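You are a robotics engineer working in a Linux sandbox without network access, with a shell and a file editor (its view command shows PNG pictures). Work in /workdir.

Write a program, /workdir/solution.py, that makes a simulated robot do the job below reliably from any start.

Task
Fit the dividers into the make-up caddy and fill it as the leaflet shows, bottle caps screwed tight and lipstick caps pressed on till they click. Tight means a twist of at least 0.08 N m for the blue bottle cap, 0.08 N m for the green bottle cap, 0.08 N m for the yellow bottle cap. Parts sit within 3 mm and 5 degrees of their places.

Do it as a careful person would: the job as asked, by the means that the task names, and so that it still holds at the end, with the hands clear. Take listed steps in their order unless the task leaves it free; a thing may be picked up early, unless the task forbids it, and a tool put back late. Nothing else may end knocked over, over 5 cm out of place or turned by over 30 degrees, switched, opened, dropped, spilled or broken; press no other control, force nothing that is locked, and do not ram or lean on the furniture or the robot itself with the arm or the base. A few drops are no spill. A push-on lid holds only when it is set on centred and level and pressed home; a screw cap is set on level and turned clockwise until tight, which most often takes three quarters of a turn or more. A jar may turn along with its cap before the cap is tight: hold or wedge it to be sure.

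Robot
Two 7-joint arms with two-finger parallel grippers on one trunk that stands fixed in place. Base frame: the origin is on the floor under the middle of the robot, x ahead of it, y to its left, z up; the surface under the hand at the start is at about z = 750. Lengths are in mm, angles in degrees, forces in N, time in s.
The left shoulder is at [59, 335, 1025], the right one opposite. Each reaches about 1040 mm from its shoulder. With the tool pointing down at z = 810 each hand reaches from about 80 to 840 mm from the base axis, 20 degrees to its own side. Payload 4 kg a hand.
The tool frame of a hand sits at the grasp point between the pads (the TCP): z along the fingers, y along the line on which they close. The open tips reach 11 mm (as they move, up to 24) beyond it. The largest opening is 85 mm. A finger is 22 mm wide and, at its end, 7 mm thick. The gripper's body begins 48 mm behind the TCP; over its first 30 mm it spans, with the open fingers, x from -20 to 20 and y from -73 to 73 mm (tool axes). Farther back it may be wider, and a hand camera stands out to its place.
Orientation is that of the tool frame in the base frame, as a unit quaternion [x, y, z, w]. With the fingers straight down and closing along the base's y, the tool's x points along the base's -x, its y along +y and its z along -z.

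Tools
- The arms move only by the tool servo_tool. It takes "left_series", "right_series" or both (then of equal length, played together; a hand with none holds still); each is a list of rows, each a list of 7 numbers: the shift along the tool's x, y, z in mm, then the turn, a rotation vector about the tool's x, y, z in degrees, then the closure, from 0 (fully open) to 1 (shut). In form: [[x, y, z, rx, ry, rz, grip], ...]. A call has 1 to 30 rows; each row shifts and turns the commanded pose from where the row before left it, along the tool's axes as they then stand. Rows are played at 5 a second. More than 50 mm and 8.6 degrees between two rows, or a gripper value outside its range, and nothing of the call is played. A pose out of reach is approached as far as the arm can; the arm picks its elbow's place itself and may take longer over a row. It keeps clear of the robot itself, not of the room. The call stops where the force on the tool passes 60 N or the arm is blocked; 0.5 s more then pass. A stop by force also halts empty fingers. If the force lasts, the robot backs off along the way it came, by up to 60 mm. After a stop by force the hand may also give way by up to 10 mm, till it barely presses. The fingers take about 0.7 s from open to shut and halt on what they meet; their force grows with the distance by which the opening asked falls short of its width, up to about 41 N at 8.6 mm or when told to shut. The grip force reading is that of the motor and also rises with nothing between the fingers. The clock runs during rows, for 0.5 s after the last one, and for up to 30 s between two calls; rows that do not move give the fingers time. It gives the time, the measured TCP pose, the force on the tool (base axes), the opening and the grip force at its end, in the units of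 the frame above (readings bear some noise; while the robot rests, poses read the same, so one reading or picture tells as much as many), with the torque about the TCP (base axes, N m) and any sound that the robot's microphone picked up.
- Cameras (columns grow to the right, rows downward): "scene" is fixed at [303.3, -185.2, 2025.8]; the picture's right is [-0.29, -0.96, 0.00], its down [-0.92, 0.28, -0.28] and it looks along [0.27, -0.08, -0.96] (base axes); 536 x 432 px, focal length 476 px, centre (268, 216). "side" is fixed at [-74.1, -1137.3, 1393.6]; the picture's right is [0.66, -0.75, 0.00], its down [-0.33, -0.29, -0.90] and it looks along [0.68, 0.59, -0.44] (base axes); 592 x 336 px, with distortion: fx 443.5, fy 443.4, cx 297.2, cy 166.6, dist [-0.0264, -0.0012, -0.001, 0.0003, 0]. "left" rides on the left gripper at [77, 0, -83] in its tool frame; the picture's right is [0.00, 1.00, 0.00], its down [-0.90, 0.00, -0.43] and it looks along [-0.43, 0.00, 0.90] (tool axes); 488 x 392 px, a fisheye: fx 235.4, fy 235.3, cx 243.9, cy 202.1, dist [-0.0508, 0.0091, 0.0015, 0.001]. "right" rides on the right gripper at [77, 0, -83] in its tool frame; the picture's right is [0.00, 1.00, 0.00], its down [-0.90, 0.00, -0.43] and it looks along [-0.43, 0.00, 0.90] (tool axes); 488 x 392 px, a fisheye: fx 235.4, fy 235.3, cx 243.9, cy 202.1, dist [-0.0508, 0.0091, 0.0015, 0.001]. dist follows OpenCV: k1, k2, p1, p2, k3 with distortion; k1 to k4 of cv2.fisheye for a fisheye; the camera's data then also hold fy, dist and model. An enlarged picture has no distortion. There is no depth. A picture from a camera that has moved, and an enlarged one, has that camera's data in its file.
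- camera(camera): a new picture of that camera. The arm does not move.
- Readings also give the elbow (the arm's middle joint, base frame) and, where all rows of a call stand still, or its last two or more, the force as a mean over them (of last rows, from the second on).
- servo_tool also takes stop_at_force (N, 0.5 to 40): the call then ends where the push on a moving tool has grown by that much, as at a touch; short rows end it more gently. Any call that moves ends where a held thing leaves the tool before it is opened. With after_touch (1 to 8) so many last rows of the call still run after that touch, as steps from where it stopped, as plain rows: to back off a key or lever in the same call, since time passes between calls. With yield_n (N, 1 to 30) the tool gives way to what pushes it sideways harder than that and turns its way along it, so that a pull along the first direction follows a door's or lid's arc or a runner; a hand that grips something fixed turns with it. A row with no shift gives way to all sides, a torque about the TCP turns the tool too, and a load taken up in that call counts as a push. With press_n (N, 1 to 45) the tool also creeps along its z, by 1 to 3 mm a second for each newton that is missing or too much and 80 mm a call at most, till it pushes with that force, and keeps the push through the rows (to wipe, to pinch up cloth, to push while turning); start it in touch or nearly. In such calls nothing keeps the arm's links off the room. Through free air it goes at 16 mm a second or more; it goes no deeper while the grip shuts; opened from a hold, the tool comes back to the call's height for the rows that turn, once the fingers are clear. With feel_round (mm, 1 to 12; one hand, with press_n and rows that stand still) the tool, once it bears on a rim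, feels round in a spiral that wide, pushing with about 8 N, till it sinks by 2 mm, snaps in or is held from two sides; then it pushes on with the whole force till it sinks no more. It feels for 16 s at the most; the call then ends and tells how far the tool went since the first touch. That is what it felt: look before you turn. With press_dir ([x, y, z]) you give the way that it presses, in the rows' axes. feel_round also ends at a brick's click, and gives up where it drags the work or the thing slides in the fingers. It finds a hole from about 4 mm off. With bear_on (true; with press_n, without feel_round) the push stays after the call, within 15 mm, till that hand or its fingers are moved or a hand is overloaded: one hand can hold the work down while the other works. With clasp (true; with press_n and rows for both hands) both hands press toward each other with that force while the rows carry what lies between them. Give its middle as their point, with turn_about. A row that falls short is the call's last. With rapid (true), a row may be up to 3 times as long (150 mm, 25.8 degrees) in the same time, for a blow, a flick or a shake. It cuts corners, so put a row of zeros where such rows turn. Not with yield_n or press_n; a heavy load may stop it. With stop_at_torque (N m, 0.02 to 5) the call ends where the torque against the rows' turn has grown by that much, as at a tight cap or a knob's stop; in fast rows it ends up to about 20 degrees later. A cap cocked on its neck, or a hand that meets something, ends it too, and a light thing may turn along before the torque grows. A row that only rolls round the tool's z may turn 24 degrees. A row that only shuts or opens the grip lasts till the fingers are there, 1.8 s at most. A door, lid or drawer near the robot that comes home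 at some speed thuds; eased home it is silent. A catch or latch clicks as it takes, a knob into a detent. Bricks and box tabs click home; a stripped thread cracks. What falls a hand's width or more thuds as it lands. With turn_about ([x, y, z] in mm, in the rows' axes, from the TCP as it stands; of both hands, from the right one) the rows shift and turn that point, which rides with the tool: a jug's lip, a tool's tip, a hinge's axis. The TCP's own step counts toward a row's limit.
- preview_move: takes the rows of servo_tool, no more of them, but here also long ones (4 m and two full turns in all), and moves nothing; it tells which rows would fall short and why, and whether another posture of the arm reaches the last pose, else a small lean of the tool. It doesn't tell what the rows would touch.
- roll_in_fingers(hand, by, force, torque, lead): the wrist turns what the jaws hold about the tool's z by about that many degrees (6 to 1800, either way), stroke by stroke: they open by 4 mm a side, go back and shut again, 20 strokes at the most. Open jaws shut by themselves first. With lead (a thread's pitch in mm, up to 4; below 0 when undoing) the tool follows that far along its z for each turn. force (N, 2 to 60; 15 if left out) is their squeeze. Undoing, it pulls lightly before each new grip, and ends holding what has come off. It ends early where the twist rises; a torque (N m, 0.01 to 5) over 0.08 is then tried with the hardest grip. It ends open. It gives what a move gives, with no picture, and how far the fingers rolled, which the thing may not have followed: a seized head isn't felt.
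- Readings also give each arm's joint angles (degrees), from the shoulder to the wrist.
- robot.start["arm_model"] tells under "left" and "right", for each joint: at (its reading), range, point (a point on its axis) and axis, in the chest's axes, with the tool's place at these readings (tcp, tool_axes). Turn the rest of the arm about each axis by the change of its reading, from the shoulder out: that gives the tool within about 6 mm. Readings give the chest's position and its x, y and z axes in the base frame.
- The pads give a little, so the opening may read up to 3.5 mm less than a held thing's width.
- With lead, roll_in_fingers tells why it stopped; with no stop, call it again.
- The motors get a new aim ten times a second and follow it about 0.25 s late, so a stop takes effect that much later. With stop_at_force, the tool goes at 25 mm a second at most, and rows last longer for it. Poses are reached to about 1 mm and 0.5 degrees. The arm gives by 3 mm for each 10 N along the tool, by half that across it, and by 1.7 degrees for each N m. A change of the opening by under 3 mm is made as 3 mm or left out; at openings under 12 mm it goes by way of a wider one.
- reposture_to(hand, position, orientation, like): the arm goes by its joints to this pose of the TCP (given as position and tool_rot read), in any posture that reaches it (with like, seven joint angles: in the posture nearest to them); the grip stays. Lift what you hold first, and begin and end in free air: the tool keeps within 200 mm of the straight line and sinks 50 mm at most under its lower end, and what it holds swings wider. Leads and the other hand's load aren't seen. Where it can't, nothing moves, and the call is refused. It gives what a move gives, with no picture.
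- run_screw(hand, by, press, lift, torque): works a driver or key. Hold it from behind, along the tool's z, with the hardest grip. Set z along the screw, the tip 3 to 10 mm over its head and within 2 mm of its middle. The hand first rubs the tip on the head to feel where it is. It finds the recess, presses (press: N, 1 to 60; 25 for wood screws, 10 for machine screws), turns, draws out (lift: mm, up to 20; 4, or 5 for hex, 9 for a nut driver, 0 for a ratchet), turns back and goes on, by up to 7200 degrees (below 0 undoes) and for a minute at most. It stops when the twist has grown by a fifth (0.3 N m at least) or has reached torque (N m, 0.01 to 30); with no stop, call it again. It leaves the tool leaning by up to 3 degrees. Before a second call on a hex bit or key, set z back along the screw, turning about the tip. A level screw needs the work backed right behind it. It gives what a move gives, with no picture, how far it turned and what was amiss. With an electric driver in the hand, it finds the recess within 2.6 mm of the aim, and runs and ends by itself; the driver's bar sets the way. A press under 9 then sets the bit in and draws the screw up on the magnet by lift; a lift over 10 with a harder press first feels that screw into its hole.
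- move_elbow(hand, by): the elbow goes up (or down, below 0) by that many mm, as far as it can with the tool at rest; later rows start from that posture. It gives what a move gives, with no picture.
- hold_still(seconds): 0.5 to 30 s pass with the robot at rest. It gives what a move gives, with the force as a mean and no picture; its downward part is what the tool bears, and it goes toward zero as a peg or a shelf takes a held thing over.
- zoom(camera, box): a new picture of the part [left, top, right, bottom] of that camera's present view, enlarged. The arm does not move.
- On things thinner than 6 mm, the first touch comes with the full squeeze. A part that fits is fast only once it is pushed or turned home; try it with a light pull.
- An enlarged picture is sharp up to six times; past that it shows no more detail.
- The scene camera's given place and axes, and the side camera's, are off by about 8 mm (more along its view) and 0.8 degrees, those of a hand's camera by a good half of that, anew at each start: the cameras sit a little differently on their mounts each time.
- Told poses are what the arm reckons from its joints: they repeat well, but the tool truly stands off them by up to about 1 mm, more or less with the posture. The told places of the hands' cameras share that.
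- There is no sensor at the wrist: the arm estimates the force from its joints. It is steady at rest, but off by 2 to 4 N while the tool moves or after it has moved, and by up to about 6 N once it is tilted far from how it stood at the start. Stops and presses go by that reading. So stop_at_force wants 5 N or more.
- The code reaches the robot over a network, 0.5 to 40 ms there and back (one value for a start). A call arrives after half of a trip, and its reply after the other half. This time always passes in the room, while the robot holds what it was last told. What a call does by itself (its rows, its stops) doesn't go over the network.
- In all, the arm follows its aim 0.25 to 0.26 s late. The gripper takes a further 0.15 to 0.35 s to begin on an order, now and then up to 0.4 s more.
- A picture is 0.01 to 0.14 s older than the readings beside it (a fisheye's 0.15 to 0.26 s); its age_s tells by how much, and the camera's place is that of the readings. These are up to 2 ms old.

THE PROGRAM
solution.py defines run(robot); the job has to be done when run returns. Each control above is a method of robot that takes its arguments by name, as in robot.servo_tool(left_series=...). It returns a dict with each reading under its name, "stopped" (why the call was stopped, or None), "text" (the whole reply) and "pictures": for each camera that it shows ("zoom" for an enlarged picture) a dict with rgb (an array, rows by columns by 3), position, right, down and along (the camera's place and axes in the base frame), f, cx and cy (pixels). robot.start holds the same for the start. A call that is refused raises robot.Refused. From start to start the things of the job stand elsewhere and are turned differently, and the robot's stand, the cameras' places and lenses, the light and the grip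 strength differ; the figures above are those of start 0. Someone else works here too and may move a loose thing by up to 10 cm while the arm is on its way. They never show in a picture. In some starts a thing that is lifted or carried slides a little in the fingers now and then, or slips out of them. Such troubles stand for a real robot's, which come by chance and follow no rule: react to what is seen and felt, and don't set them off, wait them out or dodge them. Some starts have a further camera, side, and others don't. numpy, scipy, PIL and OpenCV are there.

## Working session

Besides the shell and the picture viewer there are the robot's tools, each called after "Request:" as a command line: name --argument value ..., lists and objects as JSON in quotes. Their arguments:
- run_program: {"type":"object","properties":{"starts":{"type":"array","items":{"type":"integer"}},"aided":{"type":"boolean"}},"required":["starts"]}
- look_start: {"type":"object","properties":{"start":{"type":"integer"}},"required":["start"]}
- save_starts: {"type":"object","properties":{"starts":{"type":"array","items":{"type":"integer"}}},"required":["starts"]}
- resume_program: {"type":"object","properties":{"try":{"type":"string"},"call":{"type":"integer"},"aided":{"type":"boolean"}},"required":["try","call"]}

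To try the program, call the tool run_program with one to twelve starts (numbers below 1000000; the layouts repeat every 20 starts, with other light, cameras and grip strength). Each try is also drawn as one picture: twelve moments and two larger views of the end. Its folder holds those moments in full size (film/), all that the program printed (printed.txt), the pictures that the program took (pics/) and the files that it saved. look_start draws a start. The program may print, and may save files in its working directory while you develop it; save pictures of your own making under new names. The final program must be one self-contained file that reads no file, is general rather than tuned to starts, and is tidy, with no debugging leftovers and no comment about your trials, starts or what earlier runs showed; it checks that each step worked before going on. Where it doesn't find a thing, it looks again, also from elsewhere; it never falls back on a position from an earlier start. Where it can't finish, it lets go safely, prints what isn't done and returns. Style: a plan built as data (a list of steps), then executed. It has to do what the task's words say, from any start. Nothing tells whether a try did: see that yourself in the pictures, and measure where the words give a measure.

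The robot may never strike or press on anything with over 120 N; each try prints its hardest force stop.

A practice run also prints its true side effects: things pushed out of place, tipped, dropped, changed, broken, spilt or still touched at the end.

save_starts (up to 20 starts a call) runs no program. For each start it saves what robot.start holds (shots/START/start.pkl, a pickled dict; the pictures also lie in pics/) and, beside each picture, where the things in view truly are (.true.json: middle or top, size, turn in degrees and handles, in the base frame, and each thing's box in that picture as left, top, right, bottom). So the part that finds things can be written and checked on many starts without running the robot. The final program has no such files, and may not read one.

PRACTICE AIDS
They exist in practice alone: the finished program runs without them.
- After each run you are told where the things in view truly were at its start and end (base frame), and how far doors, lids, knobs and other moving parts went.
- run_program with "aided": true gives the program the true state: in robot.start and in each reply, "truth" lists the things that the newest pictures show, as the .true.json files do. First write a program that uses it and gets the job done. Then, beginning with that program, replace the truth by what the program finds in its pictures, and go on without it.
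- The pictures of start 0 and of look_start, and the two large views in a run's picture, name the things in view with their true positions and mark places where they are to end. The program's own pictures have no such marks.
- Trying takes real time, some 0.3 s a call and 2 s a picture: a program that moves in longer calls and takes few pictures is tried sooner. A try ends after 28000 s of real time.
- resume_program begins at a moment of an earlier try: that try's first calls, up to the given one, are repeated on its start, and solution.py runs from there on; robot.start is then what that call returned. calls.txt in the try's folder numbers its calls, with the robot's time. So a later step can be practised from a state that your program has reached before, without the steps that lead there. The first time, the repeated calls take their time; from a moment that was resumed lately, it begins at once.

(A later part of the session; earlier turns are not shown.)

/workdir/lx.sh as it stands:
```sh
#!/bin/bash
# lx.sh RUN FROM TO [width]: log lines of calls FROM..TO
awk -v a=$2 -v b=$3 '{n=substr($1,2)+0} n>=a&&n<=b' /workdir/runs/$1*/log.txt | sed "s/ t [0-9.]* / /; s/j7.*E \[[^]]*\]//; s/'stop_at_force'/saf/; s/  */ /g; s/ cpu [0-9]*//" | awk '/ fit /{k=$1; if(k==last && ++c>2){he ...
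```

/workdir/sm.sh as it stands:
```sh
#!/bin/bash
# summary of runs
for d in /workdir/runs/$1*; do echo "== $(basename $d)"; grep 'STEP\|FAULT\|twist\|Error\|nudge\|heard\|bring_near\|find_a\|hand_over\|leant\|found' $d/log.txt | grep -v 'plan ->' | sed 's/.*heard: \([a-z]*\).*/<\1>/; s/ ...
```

Request:
run_program --starts '[31,35,13,19,12]' --aided true

```text
start 31: the program ran to its end; ended at 1082 s after 728 calls; force stops 0; side effects: none; picture: runs/030_start31/film.png
truly, at the start (base frame, mm): cream make-up caddy middle [528.0, -87.0, 775.0], turned 178.0 degrees; long pink divider middle [670.0, 271.0, 780.0], turned -88.0 degrees; short pink divider middle [672.0, 223.0, 780.0], turned -88.0 degrees; short pink divider middle [674.0, 175.0, 780.0], turned -88.0 degrees; red lipstick middle [495.0, 49.0, 791.0], turned 93.0 degrees; orange lipstick middle [674.0, 364.0, 761.0], turned -178.0 degrees; purple lipstick middle [518.0, 225.0, 791.0], turned -16.0 degrees; blue lotion bottle middle [529.0, -329.0, 792.0], turned -47.0 degrees; green lotion bottle middle [751.0, -236.0, 792.0], turned -28.0 degrees; yellow lotion bottle middle [739.0, 115.0, 792.0], turned -167.0 degrees; red lipstick cap middle [665.0, -118.0, 773.0], turned 133.0 degrees; orange lipstick cap middle [617.0, -225.0, 773.0], turned -5.0 degrees; purple lipstick cap middle [816.0, -337.0, 767.0], turned 141.0 degrees; blue bottle cap middle [751.0, -149.0, 766.0], turned 170.0 degrees; green bottle cap middle [487.0, 281.0, 766.0], turned -6.0 degrees; yellow bottle cap middle [552.0, 123.0, 766.0], turned 168.0 degrees
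truly, at the end (base frame, mm): cream make-up caddy middle [376.0, 4.0, 769.0], turned -101.0 degrees; long pink divider middle [371.0, 5.0, 776.0], turned 169.0 degrees; short pink divider middle [372.0, -17.0, 776.0], turned -101.0 degrees; short pink divider middle [380.0, 26.0, 776.0], turned -101.0 degrees; red lipstick middle [363.0, 50.0, 793.0], turned -156.0 degrees; orange lipstick middle [674.0, 364.0, 761.0], turned -178.0 degrees; purple lipstick middle [518.0, 225.0, 791.0], turned -16.0 degrees; blue lotion bottle middle [403.0, 44.0, 794.0], turned 80.0 degrees; green lotion bottle middle [393.0, 1.0, 794.0], turned 79.0 degrees; yellow lotion bottle middle [385.0, -42.0, 794.0], turned 80.0 degrees; red lipstick cap middle [665.0, -118.0, 773.0], turned 133.0 degrees; orange lipstick cap middle [617.0, -225.0, 773.0], turned -5.0 degrees; purple lipstick cap middle [816.0, -337.0, 767.0], turned 141.0 degrees; blue bottle cap middle [403.0, 44.0, 830.0], turned 126.0 degrees; green bottle cap middle [393.0, 1.0, 830.0], turned 107.0 degrees; yellow bottle cap middle [385.0, -42.0, 830.0], turned -163.0 degrees
caddy: the right arm did not arrive (out of reach)
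caddy: the right arm did not arrive (out of reach)
caddy: the right arm did not arrive (out of reach)
caddy: the right arm did not arrive (out of reach)
caddy: the right arm did not arrive (out of reach)
caddy: the cream caddy is not where it was
orange lipstick: there is no way to take the orange lipstick
orange lipstick: the right arm did not arrive (out of reach)
orange lipstick: there is no way to take the orange lipstick
orange lipstick: the right arm did not arrive (out of reach)
orange lipstick: there is no way to take the orange lipstick
orange lipstick: the right arm did not arrive (out of reach)
orange lipstick: there is no way to take the orange lipstick
orange lipstick: the right arm did not arrive (out of reach)
orange lipstick: there is no way to take the orange lipstick
orange lipstick: the right arm did not arrive (out of reach)
Not done: orange lipstick, purple lipstick, red lipstick cap, orange lipstick cap, purple lipstick cap, all parts

start 35: the program ran to its end; ended at 1491 s after 1054 calls; force stops 0; side effects: none; picture: runs/030_start35/film.png
truly, at the start (base frame, mm): cream make-up caddy middle [532.0, -14.0, 775.0], turned -43.0 degrees; long pink divider middle [707.0, 205.0, 780.0], turned -90.0 degrees; short pink divider middle [707.0, 157.0, 780.0], turned -90.0 degrees; short pink divider middle [706.0, 109.0, 780.0], turned -90.0 degrees; red lipstick middle [502.0, 187.0, 791.0], turned 157.0 degrees; orange lipstick middle [505.0, 252.0, 791.0], turned -37.0 degrees; purple lipstick middle [674.0, 305.0, 761.0], turned -2.0 degrees; blue lotion bottle middle [582.0, -188.0, 792.0], turned 155.0 degrees; green lotion bottle middle [844.0, -330.0, 766.0], turned 33.0 degrees; yellow lotion bottle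 middle [634.0, -279.0, 792.0], turned -10.0 degrees; red lipstick cap middle [626.0, -429.0, 773.0], turned 6.0 degrees; orange lipstick cap middle [487.0, -328.0, 773.0], turned 116.0 degrees; purple lipstick cap middle [699.0, -119.0, 773.0], turned -38.0 degrees; blue bottle cap middle [539.0, -394.0, 766.0], turned -112.0 degrees; green bottle cap middle [557.0, 148.0, 766.0], turned 180.0 degrees; yellow bottle cap middle [699.0, -28.0, 766.0], turned -26.0 degrees
truly, at the end (base frame, mm): cream make-up caddy middle [365.0, -1.0, 769.0], turned 89.0 degrees; long pink divider middle [371.0, -1.0, 776.0], turned 179.0 degrees; short pink divider middle [365.0, -23.0, 776.0], turned 89.0 degrees; short pink divider middle [366.0, 21.0, 776.0], turned 89.0 degrees; red lipstick middle [387.0, -46.0, 793.0], turned 98.0 degrees; orange lipstick middle [388.0, -1.0, 793.0], turned 13.0 degrees; purple lipstick middle [389.0, 42.0, 793.0], turned 138.0 degrees; blue lotion bottle middle [347.0, -45.0, 794.0], turned -92.0 degrees; green lotion bottle middle [348.0, 0.0, 794.0], turned 0.0 degrees; yellow lotion bottle middle [350.0, 43.0, 794.0], turned 179.0 degrees; red lipstick cap middle [387.0, -46.0, 818.0], turned 117.0 degrees; orange lipstick cap middle [388.0, -1.0, 818.0], turned 141.0 degrees; purple lipstick cap middle [389.0, 42.0, 818.0], turned -37.0 degrees; blue bottle cap middle [347.0, -45.0, 830.0], turned 17.0 degrees; green bottle cap middle [348.0, 0.0, 830.0], turned -140.0 degrees; yellow bottle cap middle [350.0, 43.0, 830.0], turned 83.0 degrees
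green bottle: the green bottle is not where it was
all parts: out of place: blue bottle
all parts: out of place: blue bottle, green bottle
The caddy is filled.

start 13: the program ran to its end; ended at 1218 s after 846 calls; force stops 0; side effects: none; picture: runs/030_start13/film.png
truly, at the start (base frame, mm): cream make-up caddy middle [642.0, 18.0, 775.0], turned -13.0 degrees; long pink divider middle [686.0, 242.0, 780.0], turned -87.0 degrees; short pink divider middle [688.0, 194.0, 780.0], turned -87.0 degrees; short pink divider middle [690.0, 146.0, 780.0], turned -87.0 degrees; red lipstick middle [541.0, 282.0, 791.0], turned 72.0 degrees; orange lipstick middle [611.0, 130.0, 791.0], turned -111.0 degrees; purple lipstick middle [765.0, 133.0, 791.0], turned 163.0 degrees; blue lotion bottle middle [555.0, -460.0, 766.0], turned -155.0 degrees; green lotion bottle middle [547.0, -180.0, 792.0], turned -134.0 degrees; yellow lotion bottle middle [757.0, -151.0, 792.0], turned 11.0 degrees; red lipstick cap middle [661.0, -349.0, 773.0], turned 106.0 degrees; orange lipstick cap middle [647.0, -242.0, 773.0], turned 39.0 degrees; purple lipstick cap middle [681.0, -89.0, 773.0], turned -141.0 degrees; blue bottle cap middle [755.0, -292.0, 766.0], turned 10.0 degrees; green bottle cap middle [496.0, 196.0, 766.0], turned 41.0 degrees; yellow bottle cap middle [535.0, 46.0, 766.0], turned -179.0 degrees
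truly, at the end (base frame, mm): cream make-up caddy middle [365.0, 1.0, 769.0], turned 90.0 degrees; long pink divider middle [370.0, 0.0, 776.0], turned 180.0 degrees; short pink divider middle [365.0, -22.0, 776.0], turned 90.0 degrees; short pink divider middle [365.0, 22.0, 776.0], turned 90.0 degrees; red lipstick middle [387.0, -44.0, 793.0], turned 103.0 degrees; orange lipstick middle [387.0, 0.0, 793.0], turned -105.0 degrees; purple lipstick middle [387.0, 45.0, 793.0], turned 7.0 degrees; blue lotion bottle middle [348.0, -44.0, 794.0], turned 90.0 degrees; green lotion bottle middle [348.0, 1.0, 794.0], turned 0.0 degrees; yellow lotion bottle middle [347.0, 46.0, 794.0], turned 90.0 degrees; red lipstick cap middle [387.0, -44.0, 818.0], turned 146.0 degrees; orange lipstick cap middle [387.0, 0.0, 818.0], turned -80.0 degrees; purple lipstick cap middle [387.0, 45.0, 818.0], turned -171.0 degrees; blue bottle cap middle [348.0, -44.0, 830.0], turned 178.0 degrees; green bottle cap middle [348.0, 1.0, 830.0], turned 90.0 degrees; yellow bottle cap middle [347.0, 46.0, 830.0], turned -137.0 degrees
The caddy is filled.

start 19: the program ran to its end; ended at 1473 s after 1053 calls; force stops 0; side effects: none; picture: runs/030_start19/film.png
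truly, at the start (base frame, mm): cream make-up caddy middle [727.0, -47.0, 775.0], turned 22.0 degrees; long pink divider middle [762.0, 249.0, 780.0], turned -91.0 degrees; short pink divider middle [761.0, 201.0, 780.0], turned -91.0 degrees; short pink divider middle [760.0, 153.0, 780.0], turned -91.0 degrees; red lipstick middle [639.0, 305.0, 791.0], turned -66.0 degrees; orange lipstick middle [685.0, 153.0, 791.0], turned 165.0 degrees; purple lipstick middle [615.0, 243.0, 791.0], turned -7.0 degrees; blue lotion bottle middle [872.0, -367.0, 786.0], turned -104.0 degrees; green lotion bottle middle [760.0, -282.0, 792.0], turned 61.0 degrees; yellow lotion bottle middle [537.0, -349.0, 792.0], turned -29.0 degrees; red lipstick cap middle [665.0, -325.0, 773.0], turned -58.0 degrees; orange lipstick cap middle [587.0, -380.0, 773.0], turned -157.0 degrees; purple lipstick cap middle [537.0, -79.0, 773.0], turned 132.0 degrees; blue bottle cap middle [697.0, -182.0, 766.0], turned -26.0 degrees; green bottle cap middle [767.0, -223.0, 766.0], turned -48.0 degrees; yellow bottle cap middle [595.0, 62.0, 766.0], turned -156.0 degrees
truly, at the end (base frame, mm): cream make-up caddy middle [369.0, 1.0, 769.0], turned 89.0 degrees; long pink divider middle [375.0, 1.0, 776.0], turned 179.0 degrees; short pink divider middle [369.0, -21.0, 776.0], turned 89.0 degrees; short pink divider middle [370.0, 22.0, 776.0], turned 89.0 degrees; red lipstick middle [391.0, -44.0, 793.0], turned -23.0 degrees; orange lipstick middle [392.0, 0.0, 793.0], turned 115.0 degrees; purple lipstick middle [392.0, 44.0, 793.0], turned -91.0 degrees; blue lotion bottle middle [352.0, -42.0, 794.0], turned 179.0 degrees; green lotion bottle middle [352.0, 2.0, 794.0], turned 179.0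 degrees; yellow lotion bottle middle [354.0, 44.0, 794.0], turned 90.0 degrees; red lipstick cap middle [391.0, -44.0, 818.0], turned -68.0 degrees; orange lipstick cap middle [392.0, 0.0, 818.0], turned 175.0 degrees; purple lipstick cap middle [392.0, 44.0, 818.0], turned 149.0 degrees; blue bottle cap middle [352.0, -42.0, 830.0], turned 110.0 degrees; green bottle cap middle [352.0, 2.0, 830.0], turned 56.0 degrees; yellow bottle cap middle [354.0, 44.0, 830.0], turned -137.0 degrees
blue bottle: the blue bottle has slipped from the fingers
blue bottle: the blue bottle does not go in
orange lipstick: the orange lipstick has slipped from the fingers
all parts: out of place: green bottle
green bottle: the green closed bottle does not stay in its place
all parts: out of place: green bottle
The caddy is filled.

start 12: the program ran to its end; ended at 1397 s after 954 calls; force stops 0; side effects: none; picture: runs/030_start12/film.png
truly, at the start (base frame, mm): cream make-up caddy middle [546.0, 19.0, 775.0], turned -165.0 degrees; long pink divider middle [719.0, 310.0, 780.0], turned -88.0 degrees; short pink divider middle [720.0, 262.0, 780.0], turned -88.0 degrees; short pink divider middle [722.0, 214.0, 780.0], turned -88.0 degrees; red lipstick middle [730.0, -3.0, 791.0], turned 167.0 degrees; orange lipstick middle [549.0, 334.0, 791.0], turned 117.0 degrees; purple lipstick middle [546.0, 217.0, 791.0], turned -91.0 degrees; blue lotion bottle middle [698.0, -250.0, 792.0], turned -171.0 degrees; green lotion bottle middle [870.0, -256.0, 786.0], turned 32.0 degrees; yellow lotion bottle middle [606.0, -212.0, 792.0], turned -93.0 degrees; red lipstick cap middle [627.0, -83.0, 773.0], turned 143.0 degrees; orange lipstick cap middle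 [704.0, 89.0, 773.0], turned -169.0 degrees; purple lipstick cap middle [614.0, -306.0, 773.0], turned -94.0 degrees; blue bottle cap middle [566.0, 122.0, 766.0], turned 45.0 degrees; green bottle cap middle [681.0, -156.0, 766.0], turned 40.0 degrees; yellow bottle cap middle [549.0, 265.0, 766.0], turned 10.0 degrees
truly, at the end (base frame, mm): cream make-up caddy middle [364.0, 6.0, 769.0], turned -100.0 degrees; long pink divider middle [359.0, 7.0, 776.0], turned 170.0 degrees; short pink divider middle [360.0, -15.0, 776.0], turned -100.0 degrees; short pink divider middle [368.0, 28.0, 776.0], turned -100.0 degrees; red lipstick middle [351.0, 54.0, 793.0], turned -84.0 degrees; orange lipstick middle [341.0, 10.0, 793.0], turned -10.0 degrees; purple lipstick middle [335.0, -33.0, 793.0], turned -135.0 degrees; blue lotion bottle middle [389.0, 47.0, 794.0], turned -99.0 degrees; green lotion bottle middle [381.0, 3.0, 794.0], turned -99.0 degrees; yellow lotion bottle middle [374.0, -40.0, 794.0], turned 81.0 degrees; red lipstick cap middle [351.0, 54.0, 818.0], turned 152.0 degrees; orange lipstick cap middle [341.0, 10.0, 818.0], turned 170.0 degrees; purple lipstick cap middle [335.0, -33.0, 818.0], turned 101.0 degrees; blue bottle cap middle [389.0, 47.0, 830.0], turned -14.0 degrees; green bottle cap middle [381.0, 3.0, 830.0], turned 156.0 degrees; yellow bottle cap middle [374.0, -40.0, 830.0], turned 4.0 degrees
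blue bottle cap: the blue bottle cap has slipped from the fingers
orange lipstick: the orange lipstick has slipped from the fingers
The caddy is filled.
```

```bash
cd /workdir && ./sm.sh 030 | sed 's/~[-.0-9]* //g; s/{[^}]*}//g' | cut -c1-1300; grep -c TROLLEY runs/030*/log.txt; grep -h TROLLEY runs/030*/log.txt | sed 's/ t [0-9.]* / /; s/F \[.*w / /; s/  */ /g' | cut -c1-120 | head; ./lx.sh 030_start31 32 62 260
```

```text
== 030_start12
[0] the cameras [8] the desk find_all [34] caddy [52] longD [83] first shortD [114] second shortD [144] blueB [172] greenB bring_near [216] yellowB [243] blueB cap <thud> [256] FAULT blueB cap has slipped from the fingers find_again  [268] blueB cap+ bring_near [369] blueB+ nudge [393] greenB cap [470] greenB+ nudge [494] yellowB cap [582] yellowB+ nudge [606] redL bring_near [648] orangeL <thud> [657] FAULT orangeL has slipped from the fingers find_again  [669] orangeL+ bring_near bring_near nudge [765] purpleL nudge [819] redL cap <snap> [849] redL+ [855] orangeL cap <snap> [884] orangeL++ [890] purpleL cap <snap> [916] purpleL+ nudge [941] all parts 
== 030_start13
[0] the cameras [8] the desk find_all  [34] caddy [52] longD [84] first shortD [114] second shortD [144] blueB bring_near bring_near [221] greenB [248] yellowB [276] blueB cap [367] blueB+ nudge [391] greenB cap [490] greenB+ nudge [514] yellowB cap [590] yellowB+ nudge [616] redL [652] orangeL [679] purpleL [716] redL cap <snap> [743] redL+ nudge [767] orangeL cap <snap> [794] orangeL+ [800] purpleL cap <snap> [827] purpleL+ [833] all parts 
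== 030_start19
[0] the cameras [8] the desk find_all [34] caddy [53] longD [84] first shortD [117] second shortD [150] blueB bring_near [176] FAULT blueB has slipped from the fingers find_again  [188] blueB+ bring_near [238] FAULT blueB does not go in [240] blueB++ [260] greenB [288] yellowB [316] blueB cap [422] blueB+++ nudge [447] greenB cap bring_near [557] greenB+ nudge [582] yellowB cap [668] yellowB+ nudge [692] redL [728] orangeL [737] FAULT orangeL has slipped from the fingers find_again  [749] orangeL+ [785] purpleL [812] redL cap <snap> [839] redL+ [845] orangeL cap <snap> [882] orangeL++ [888] purpleL cap <snap> [916] purpleL+ [922] all parts [934] FAULT out of place: greenB [936] greenB++ nudge nudge nudge nudge [1012] FAULT green closedB does not stay in its place [1014] greenB+++ [1020] all parts+ [1032] FAULT out of place: greenB [1034] greenB++++ [1040] all parts++ 
== 030_start31
[0] the cameras [8] the desk find_all [34] caddy [48] FAULT right arm did not arrive (out of reach) [50] FAULT in recover the right arm did not arrive (out of reach) [56] caddy+ [70] FAULT right arm did not arrive (out of reach) [72] FAULT in recover the right arm did not arrive (out of reach) [79] caddy++ [93] FAULT right arm did not arrive (out of reach) [101] caddy+++ [105] FAULT cream caddy is not where it was find_again  [117] caddy++++ [135] longD [166] first shortD [196] second shortD [225] blueB [254] greenB [283] yellowB [321] blueB cap bring_near [420] blueB+ nudge [445] greenB cap [529] greenB+ nudge [554] yellowB cap [639] yellowB+ nudge [663] redL [690] orangeL bring_near [702] FAULTre is no way to take the orangeL find_again [706] FAULT in recover the right arm did not arrive (out of reach) [708] orangeL+ bring_near [708] FAULTre is no way to take the orangeL find_again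 [711] FAULT in recover the right arm did not arrive (out of reach) [713] orangeL++ bring_near [713] FAULTre is no way to take the orangeL find_again [716] FAULT in recover the right arm did not arrive (out of reach) [718] orangeL+++ bring_near [718] FAULTre is no way to take the orangeL find_again [721] FAULT in recover the right arm did not arrive (out of reach) [723] orangeL++++ bring_near [723] FA
== 030_start35
[0] the cameras [8] the desk find_all  [34] caddy [52] longD [84] first shortD [113] second shortD [147] blueB nudge [194] greenB [203] FAULT greenB is not where it was find_again  find_all [255] found 2 wood full rack score 0.42 at [707.3 157.2 776.3] tilt 0.16 true None   [265] greenB+ bring_near bring_near [344] yellowB [372] blueB cap [447] blueB+ nudge [472] greenB cap [552] greenB++ nudge [576] yellowB cap bring_near [669] yellowB+ nudge [693] redL [720] orangeL [756] purpleL bring_near bring_near [834] redL cap <snap> [871] redL+ [877] orangeL cap <snap> [919] orangeL+ [925] purpleL cap <snap> [951] purpleL+ [957] all parts [969] FAULT out of place: blueB [971] blueB++ [977] all parts+ [989] FAULT out of place: blueB, greenB [991] blueB+++ nudge [1017] greenB+++ nudge [1041] all parts++ 
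runs/030_start12/log.txt:0
runs/030_start13/log.txt:2
runs/030_start19/log.txt:0
runs/030_start31/log.txt:0
runs/030_start35/log.txt:1
[623] l 14 [518.2 296.9 889.2] 37.7 0.0 j7 42.3 E [ 309. 218. 1345.] TROLLEY 22 
[626] l 1 [518.2 296.8 889.2] 28.4 0.0 j7 42.5 E [ 308. 218. 1345.] TROLLEY 22 
[760] l 14 [587.5 267.2 875.2] 28.4 0.1 j7 -85.0 E [ 258. 272. 1391.] TROLLEY 24 
[32] r 6 [ 585.3 -286.8 959.8] F [-0.1 1.1 1.5] Mz 0.01 w 85.2 0.1 
[34] STEP caddy
[34] plan cream caddy
[34] plan -> ('right', 'lean', 0, 'twist', -25, 46)
[34] take cream caddy
[35] r 1 [ 585.3 -286.3 959.6] F [-0.1 1.4 1.4] Mz 0.02 w 16.8 0.0 
[36] r 10 [ 524.5 -126.3 828.4] F [-1.2 0.7 1.2] Mz -0.03 w 16.8 0.1 
[38] fit 0 cream caddy views 1 score 0.97 moved [ 0.7 0.4 -0. ] [-0. 0. -0.1] at [527. -86.9 775. ] err [-1. 0.1 -0. ] yaw 0.5 tilt 0.0 0
[39] r 2 [ 526.6 -127. 828.8] F [-2.3 -0.5 0.8] Mz -0.06 w 16.8 0.1 
[40] r 7 {saf: 10} [ 525.2 -126.2 795.9] F [-0.7 0.5 1.2] Mz 0.0 w 16.8 0.0 
[41] r 1 [ 524.8 -126.4 796.2] F [-3. -0.4 3.1] Mz 0.03 w 4.8 42.9 
[42] r 5 [ 525.5 -126.3 820.2] F [-0.6 0.9 -4.6] Mz 0.03 w 5.2 43.4 
[42] put_down
[43] r 24 [405.2 -0.5 809.5] F [ 0.2 1.4 -1.1] Mz -0.04 w 5.2 42.9 
[45] fit 1 cream caddy views 1 score 0.52 moved [ 0.2 -0. 0.1] [-0. -0.1 0.1] at [365.3 0.9 787.9] err [-1.7 0.9 16.9] yaw -0.2 tilt 0.19 2
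[45] fit 2 cream caddy views 1 score 0.53 moved [0.1 0. 0. ] [-0. -0. 0.1] at [365.4 0.8 784.4] err [-1.6 0.8 13.4] yaw -0.18 tilt 0.24 2
[45] fit 3 cream caddy views 1 score 0.55 moved [ 0. 0. -0.] [-0. 0. 0.1] at [365.4 0.7 781. ] err [-1.6 0.7 10. ] yaw -0.18 tilt 0.28 2
[46] r 2 [406.5 -0.4 806. ] F [-0.2 -2.9 14.5] Mz 0.23 w 4.8 42.5 
[47] r 2 [406.4 -0.3 805.9] F [-2.2 -6.6 33.3] Mz -0.03 w 4.8 43.1 
[48] r 2 [406.6 0.1 803.8] F [-1.1 -5. 44.5] Mz -0.11 w 4.8 43.2 
[48] FAULT the right arm did not arrive (out of reach)
[50] r 9 [401.2 -2.2 865.1] F [-1.4 -0.1 -3.9] Mz -0.03 w 4.8 43.0 
[50] FAULT in recover the right arm did not arrive (out of reach)
[52] r 4 [402.1 -3.1 891. ] F [-1.5 -0.7 -3.2] Mz -0.01 w 4.8 42.5 
[53] r 7 [ 365.5 -170.4 890.3] F [ 0. 0.1 -2.5] Mz -0.06 w 5.2 43.4 
[54] r 30 {saf: 7} [ 365.4 -170.5 806.7] F [-2. 0.5 -1.3] Mz -0.05 w 4.8 42.6 stopped in row 30 (right hand): touch
[55] r 1 [ 365.8 -169.6 806.6] F [-1.6 -1. 1.4] Mz 0.02 w 16.8 0.1 
[56] r 7 [ 366.2 -169.8 874.3] F [-0.5 0.5 -0.2] Mz -0.02 w 16.8 0.1 
[56] STEP caddy+
[56] plan cream caddy
[56] plan -> ('right', 'lean', 0, 'twist', 21, 46)
[56] take cream caddy
[57] r 1 [ 366.1 -169.8 874. ] F [-0.4 0.5 -0.3] Mz -0.02 w 16.8 0.0 
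[58] r 5 [ 365.4 -169.5 839.6] F [-0.6 -0.1 1.3] Mz 0.02 w 16.8 0.1 
[60] fit 4 cream caddy views 1 score 0.67 moved [-0.1 -0.1 -0. ] [-0. 0. 0.4] at [ 336.1 -143.9 785.4] err [-0.9 0.1 16.4] yaw 0.19 tilt 0.24 0
[61] r 2 [ 366.8 -168.7 838.7] F [-0.2 -0.9 2.1] Mz 0.01 w 16.8 0.1 
[62] r 7 {saf: 10} [ 366.5 -170.1 806.1] F [-1.9 0.8 1.1] Mz 0.06 w 16.8 0.1 
```

```bash
cd /workdir && ./lx.sh 030_start31 690 707 300; grep -E '^\[70[3-6]\]' runs/030_start31/log.txt | cut -c1-400 | head -5; echo; ./lx.sh 030_start19 212 240 200 | grep -v '\.\.\.'; grep -E '^\[(9[2-9][0-9]|10[0-9][0-9])\]' runs/030_start19/log.txt | grep 'fit.*\(green closed\|caddy\)' | grep 'views 2' | sed 's/  */ /g; s/moved.* at / /' | cut -c1-150 | head -30
```

```text
[690] fit 153 cream caddy views 2 score 0.86 moved [0.4 0.3 0. ] [-0. 0. 0.1] at [376.9 3.8 769. ] err [ 0.9 -0.2 0. ] yaw 0.34 tilt 0.01 0
[690] fit 154 red lipstick views 2 score 0.85 moved [ 0. -0.4 -0. ] [-0. -0. 1.1] at [363.6 50.2 793.5] err [0.6 0.2 0.5] yaw tilt 0.0 0
[690] STEP orange lipstick
[690] examine orange lipstick
[691] l 9 [369.4 340.5 930.9] F [-0.8 -2.5 -0.7] Mz 0.05 w 28.3 0.0 
[692] r 18 [546.7 293. 872.6] F [-0.8 -1.1 1.5] Mz 0.01 w 37.2 0.0 
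[695] r 5 [594.5 314.9 873.9] F [-1.1 -1.1 -0.3] Mz 0.06 w 37.2 0.2 
[698] r 19 [ 367.7 -339. 930.9] F [-0.7 1. 0. ] Mz 0.01 w 37.2 0.0 
[699] r 2 [ 370.3 -339.7 929.8] F [-1.6 1.9 0.7] Mz -0.09 w 37.2 0.0 
[700] l 12 [678.7 299.5 874.2] F [-2.5 -0.7 -0.2] Mz 0.01 w 28.3 0.0 
[702] fit 155 orange lipstick views 3 score 0.92 moved [-1.6 -1.7 -1.2] [1.6 1.5 0.7] at [674.2 363.4 758.4] err [ 0.2 -0.6 -2.6] yaw tilt 89.93 90
[702] fit 156 orange lipstick views 3 score 0.85 moved [-1.6 -0.4 -0. ] [-0. 0. -0.] at [672.6 363. 761.6] err [-1.4 -1. 0.6] yaw tilt 90.0 90
[702] plan orange lipstick
[702] plan -> None
[702] plan orange lipstick
[702] plan -> None
[702] bring_near orange lipstick
[702] plan orange lipstick
[702] plan -> None
[702] plan orange lipstick
[702] plan -> None
[702] plan orange lipstick
[702] plan -> None
[702] plan orange lipstick
[702] plan -> None
[702] plan orange lipstick
[702] plan -> None
[702] plan orange lipstick
[702] plan -> None
[702] take orange lipstick
[702] FAULT there is no way to take the orange lipstick
[704] l 2 [678.3 299.7 874.2] F [-2.4 -0.5 0.1] Mz 0.04 w 28.3 0.1 
[704] find_again orange lipstick
[705] l 12 [370.3 339.2 929.5] F [-1.3 -0.9 -1.6] Mz 0.0 w 28.3 0.0 
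[706] r 19 [547.2 264.9 875.5] F [-0.4 -0.9 0.8] Mz 0.09 w 37.2 0.0 right hand out of reach, approached as far as the arm can: row 17 (row 17: the arm would meet the other arm; short by 24.0 mm and 2.0 degrees)
[706] FAULT in recover the right arm did not arrive (out of reach)
[704]    l 2  t 1036.4 [678.3 299.7 874.2] F [-2.4 -0.5  0.1] Mz 0.04 w 28.3 0.1 j7 -35.8 E [ 341.  324. 1338.]  
[704] find_again orange lipstick cpu 42
[705]    l 12  t 1039.5 [370.3 339.2 929.5] F [-1.3 -0.9 -1.6] Mz 0.0 w 28.3 0.0 j7 42.1 E [ 128.  379. 1437.]  
[706]    r 19  t 1043.6 [547.2 264.9 875.5] F [-0.4 -0.9  0.8] Mz 0.09 w 37.2 0.0 j7 -58.8 E [ 187.  -13. 1271.]  right hand out of reach, approached as far as the arm can: row 17 (row 17: the arm would meet the other arm; short by 24.0 mm and 2.0 degrees)
[706] FAULT in recover the right arm did not arrive (out of reach)

[212] r 1 [ 372.7 -182.8 798.6] F [ 5.8 -1.7 -2. ] Mz 0.3 w 45.2 0.1 
[213] r 8 [ 372. -182.5 877.3] F [ 4.8 -2.9 -1. ] Mz 0.0 w 45.2 0.0 
[213] plan blue bottle
[213] plan -> ('right', 'lean', 0, 'twist', 2, -45)
[213] take blue bottle
[214] r 1 [ 372. -182.5 877.2] F [ 4.8 -3. -1. ] Mz -0.02 w 45.2 0.1 
[215] r 23 [ 364.6 -169.4 854.6] F [ 0.9 -2.7 0.7] Mz -0.05 w 44.7 0.0 
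[217] fit 52 blue bottle views 1 score 0.93 moved [ 0. -0.9 -0. ] [-0. -0. -0.1] at [ 365. -170.9 786.5] err [-1. 0.1 0.5] yaw -0.07 tilt 0.0 0
[218] r 2 [ 365.5 -171.4 854.6] F [ 1.8 -2.9 0.7] Mz -0.17 w 45.2 0.0 
[219] r 8 {saf: 10} [ 364.9 -170.6 816.1] F [ 1. -1.4 1. ] Mz -0.1 w 44.7 0.0 
[220] r 1 [ 364.9 -170.6 816.1] F [ 0.7 -1.5 1.1] Mz -0.12 w 32.8 23.9 
[221] r 5 [ 364.9 -170.4 841.1] F [ 0.3 -0.8 -0.2] Mz -0.07 w 33.1 24.8 
[222] r 11 [294.9 -43.9 915.5] F [ 1. -0.9 0.5] Mz -0.01 w 33.1 24.1 
[224] fit 53 blue bottle views 1 score 0.48 moved [1.1 0. 1. ] [0. 0.5 0. ] at [296.5 -44.1 885.1] err [-0.5 -1.1 14.1] yaw 0.85 tilt 0.69 0
[224] fit 54 blue bottle views 1 score 0.48 moved [1.1 0. 1.4] [-0.1 0.7 -0. ] at [296.5 -44.1 881.2] err [-0.5 -1.1 10.2] yaw 0.89 tilt 0.83 0
[224] fit 55 blue bottle views 1 score 0.46 moved [ 1.1 -0. 0.6] [-0. 0.5 0. ] at [296.5 -44.1 878.5] err [-0.5 -1.1 7.5] yaw 0.84 tilt 0.71 0
[225] fit 56 cream caddy views 1 score 0.91 moved [-1.1 -0.6 -0. ] [-0. -0. 0.6] at [367.1 -0.6 769. ] err [-0.9 -0.6 0. ] yaw 0.07 tilt 0.0 0
[226] r 9 [349.3 -44.9 870.9] F [-0.1 -1.5 0.4] Mz -0.06 w 33.1 24.2 
[228] fit 57 blue bottle views 1 score 0.45 moved [ 0.2 -0. 0.8] [-0. 0.2 -0. ] at [350.6 -44.9 839.9] err [-0.4 -0.9 13.9] yaw 0.91 tilt 0.32 1
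[228] fit 58 blue bottle views 1 score 0.54 moved [ 1.3 -0.1 2.5] [ 0.1 1.2 -0. ] at [352.1 -44.8 834.7] err [ 1.1 -0.8 8.7] yaw 0.91 tilt 1.23 1
[228] fit 59 blue bottle views 1 score 0.68 moved [ 0.9 -0. 2.4] [ 0. 1. -0.] at [351.6 -44.9 831.3] err [ 0.6 -0.9 5.3] yaw 0.93 tilt 1.03 1
[229] r 7 [293.1 -44. 926.7] F [ 0.9 -0.9 -1. ] Mz -0.26 w 33.1 24.1 
[231] fit 60 blue bottle views 1 score 0.68 moved [-0.7 0. 2.1] [-0.1 0. 0.1] at [294.2 -44.3 884.5] err [ 0.2 -1.3 2.5] yaw 0.78 tilt 0.26 2
[231] fit 61 blue bottle views 1 score 0.93 moved [-0.4 0.1 1.5] [ 0. -1.5 0.1] at [293.8 -44.3 881.5] err [-0.2 -1.3 -0.5] yaw 0.74 tilt 1.52 2
[231] fit 62 blue bottle views 1 score 0.93 moved [-0.8 0.1 -1.4] [ 0. -1.4 0.1] at [293.4 -44.2 881. ] err [-0.6 -1.2 -1. ] yaw 0.74 tilt 1.39 2
[232] fit 63 cream caddy views 1 score 0.92 moved [ 0. -0. -0.] [-0. -0. -0.] at [367.1 -0.6 769. ] err [-0.9 -0.6 0. ] yaw 0.05 tilt 0.0 0
[233] r 9 [348.2 -44.4 885.3] F [ 2. 0.5 -1.2] Mz -0.15 w 33.1 23.8 
[235] fit 64 blue bottle views 1 score 0.93 moved [0. 0. 0.1] [ 0.1 -0.2 0.3] at [349.6 -44.2 840.1] err [-0.4 -0.2 0.1] yaw -0.11 tilt 0.66 1
[235] fit 65 blue bottle views 1 score 0.9 moved [-0.4 -0. -2.7] [ 0.1 -0.1 0.3] at [349.2 -44.2 839.5] err [-0.8 -0.2 -0.5] yaw -0.14 tilt 0.53 1
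[235] fit 66 blue bottle views 1 score 0.78 moved [-0.3 0.3 -1.2] [ 0.1 -1.4 -0.1] at [348.5 -44.4 834.4] err [-1.5 -0.4 -5.6] yaw 0.31 tilt 1.73 1
[236] fit 67 cream caddy views 2 score 0.93 moved [-0.4 -0.3 -0. ] [-0. -0. -0.1] at [366.8 -0.9 769. ] err [-1.2 -0.9 -0. ] yaw -0.0 tilt 0.01 0
[237] r 2 [348.2 -44.5 881.8] F [ 0.9 -0.1 0. ] Mz 0.16 w 33.1 24.5 
[238] r 13 {saf: 10} [348. -44.4 867.2] F [ 1.4 -0.3 -0.1] Mz -0.08 w 33.1 24.0 stopped in row 8 (right hand): touch
[238] FAULT the blue bottle does not go in
[240] r 7 [348.7 -44.7 932.4] F [ 0.6 -1.7 0.1] Mz -0.01 w 33.1 24.9 
[240] STEP blue bottle++
[922] fit 229 cream caddy views 2 score 0.84  [368.5 -0. 769. ] err [-0.5 -1. 0. ] yaw 0.45 tilt 0.01 0
[928] fit 231 cream caddy views 2 score 0.9  [367.4 0.3 769. ] err [-1.6 -0.7 0. ] yaw 0.43 tilt 0.01 0
[928] fit 234 green closed bottle views 2 score 0.65  [349. 0.8 794.5] err [-3. -0.2 0.5] yaw -1.62 tilt 0.0 0
[928] fit 235 green closed bottle views 2 score 0.81  [349.2 0.9 794.5] err [-2.8 -0.1 0.5] yaw -6.44 tilt 0.0 0
[934] fit 238 cream caddy views 2 score 0.82  [367.6 -0. 769. ] err [-1.4 -1. 0. ] yaw 0.45 tilt 0.01 0
[942] fit 242 cream caddy views 2 score 0.94  [367.6 0.3 769. ] err [-1.4 -0.7 0. ] yaw 0.48 tilt 0.01 0
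[942] fit 243 green closed bottle views 2 score 0.73  [348.7 0.4 794.5] err [-3.3 -0.6 0.5] yaw 0.52 tilt 0.0 0
[942] fit 244 green closed bottle views 2 score 0.55  [350.1 0.6 794.5] err [-1.9 -0.4 0.5] yaw -13.74 tilt 0.0 0
[962] fit 246 cream caddy views 2 score 0.88  [368.5 0. 769. ] err [-0.5 -1. 0. ] yaw 0.41 tilt 0.01 0
[962] fit 247 green closed bottle views 2 score 0.75  [350.2 0.9 794.5] err [-1.8 -1.1 0.5] yaw 6.27 tilt 0.0 0
[962] fit 248 green closed bottle views 2 score 0.75  [349.7 0.9 794.5] err [-2.3 -1.1 0.5] yaw -5.98 tilt 0.0 0
[980] fit 250 cream caddy views 2 score 0.89  [367.5 0.5 769. ] err [-1.5 -0.5 0. ] yaw 0.47 tilt 0.01 0
[980] fit 251 green closed bottle views 2 score 0.59  [349.7 0.1 794.5] err [-3.3 -0.9 0.5] yaw 3.39 tilt 0.0 0
[980] fit 252 green closed bottle views 2 score 0.71  [350.4 0.2 794.5] err [-2.6 -0.8 0.5] yaw -7.44 tilt 0.0 0
[1000] fit 254 cream caddy views 2 score 0.9  [367.6 0.5 769. ] err [-1.4 -0.5 0. ] yaw 0.47 tilt 0.01 0
[1000] fit 255 green closed bottle views 2 score 0.72  [348.9 0.9 794.5] err [-3.1 -1.1 0.5] yaw 0.85 tilt 0.0 0
[1000] fit 256 green closed bottle views 2 score 0.79  [349.9 1.3 794.5] err [-2.1 -0.7 0.5] yaw -5.9 tilt 0.0 0
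[1020] fit 258 cream caddy views 2 score 0.87  [368.5 -0.1 769. ] err [-0.5 -1.1 0. ] yaw 0.41 tilt 0.01 0
[1020] fit 259 green closed bottle views 2 score 0.89  [351.1 0.8 794.5] err [-0.9 -1.2 0.5] yaw 0.22 tilt 0.0 0
[1020] fit 260 green closed bottle views 2 score 0.69  [349.6 0.7 794.5] err [-2.4 -1.3 0.5] yaw -6.21 tilt 0.0 0
[1026] fit 261 cream caddy views 2 score 0.89  [368.5 -0.2 769. ] err [-0.5 -1.2 0. ] yaw 0.4 tilt 0.01 0
[1026] fit 264 green closed bottle views 2 score 0.79  [349.2 0.7 794.5] err [-2.8 -1.3 0.5] yaw 0.16 tilt 0.0 0
[1026] fit 265 green closed bottle views 2 score 0.7  [349.8 0.6 794.5] err [-2.2 -1.4 0.5] yaw -6.92 tilt 0.0 0
[1032] fit 268 cream caddy views 2 score 0.85  [368.7 -0.4 769. ] err [-0.3 -1.4 0. ] yaw 0.35 tilt 0.01 0
[1040] fit 272 cream caddy views 2 score 0.88  [368.6 0. 769. ] err [-0.4 -1. 0. ] yaw 0.37 tilt 0.01 0
[1040] fit 273 green closed bottle views 2 score 0.89  [351.1 0.9 794.5] err [-0.9 -1.1 0.5] yaw 0.04 tilt 0.0 0
[1040] fit 274 green closed bottle views 2 score 0.76  [349.9 0.7 794.5] err [-2.1 -1.3 0.5] yaw -6.9 tilt 0.0 0
[1046] fit 275 cream caddy views 2 score 0.87  [368.5 -0. 769. ] err [-0.5 -1. 0. ] yaw 0.4 tilt 0.01 0
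[1046] fit 278 green closed bottle views 2 score 0.7  [349.3 0.7 794.5] err [-2.7 -1.3 0.5] yaw 0.72 tilt 0.0 0
[1046] fit 279 green closed bottle views 2 score 0.64  [350. 0.6 794.5] err [-2. -1.4 0.5] yaw -8.49 tilt 0.0 0
```

```bash
cd /workdir; ls; wc -l src/*; cat mk.sh; cat mkr.py
```

```text
__pycache__
base.py
cal.pkl
cal2.pkl
col.py
dev.py
dims.py
draw.py
drop.py
e1.py
ed.py
fing.py
fnd.py
lg.py
lx.sh
main.py
mk.sh
mkr.py
mont.py
pics
rect.py
ref.py
refit.py
runs
shots
show.py
slides.py
sm.sh
solution.py
src
src_bak1
src_bak2
start0
t1.py
t2.py
t3.py
t4.py
t5.py
t6.py
t7.py
t8.py
t9.py
tail.py
tr.py
tro.py
v
x1.py
  277 src/a_geometry.py
  227 src/b_vision.py
  169 src/c_search.py
  228 src/d_arm.py
   93 src/e_grasp.py
  648 src/f_job.py
 1642 total
#!/bin/bash
# mk.sh [dev tail]: build main.py from src/, and solution.py from it
cd /workdir && cat src/[a-z]_*.py > main.py && cat main.py $1 > solution.py
"""mkr.py [RUN 'part'] [-u 'until part'] [-x extra.py]: dev build, resuming at a step"""
import sys,pickle,glob,base64,zlib,subprocess
a=sys.argv[1:];extra=''
def opt(k):
    if k in a:
        i=a.index(k);v=a[i+1];del a[i:i+2];return v
u,x,o,at=opt('-u'),opt('-x'),opt('-o'),opt('-at')
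if u: extra+=f'\nUNTIL = {u!r}\n'
if o: extra+=f'\nONLY = {o.split(",")!r}\n'
if a:
    d=glob.glob(f'runs/{a[0]}*/ckpt.pkl')[0];b=pickle.load(open(d,'rb'))[at or a[1]]
    extra+=f'\nRESUME = ({a[1]!r}, {base64.b64encode(zlib.compress(b)).decode()!r})\n'
    print(d.split('/')[1],'call',pickle.loads(b)['call'])
if x: extra+=open(x).read()
subprocess.run(['./mk.sh','tail.py']);open('solution.py','a').write(extra)
```

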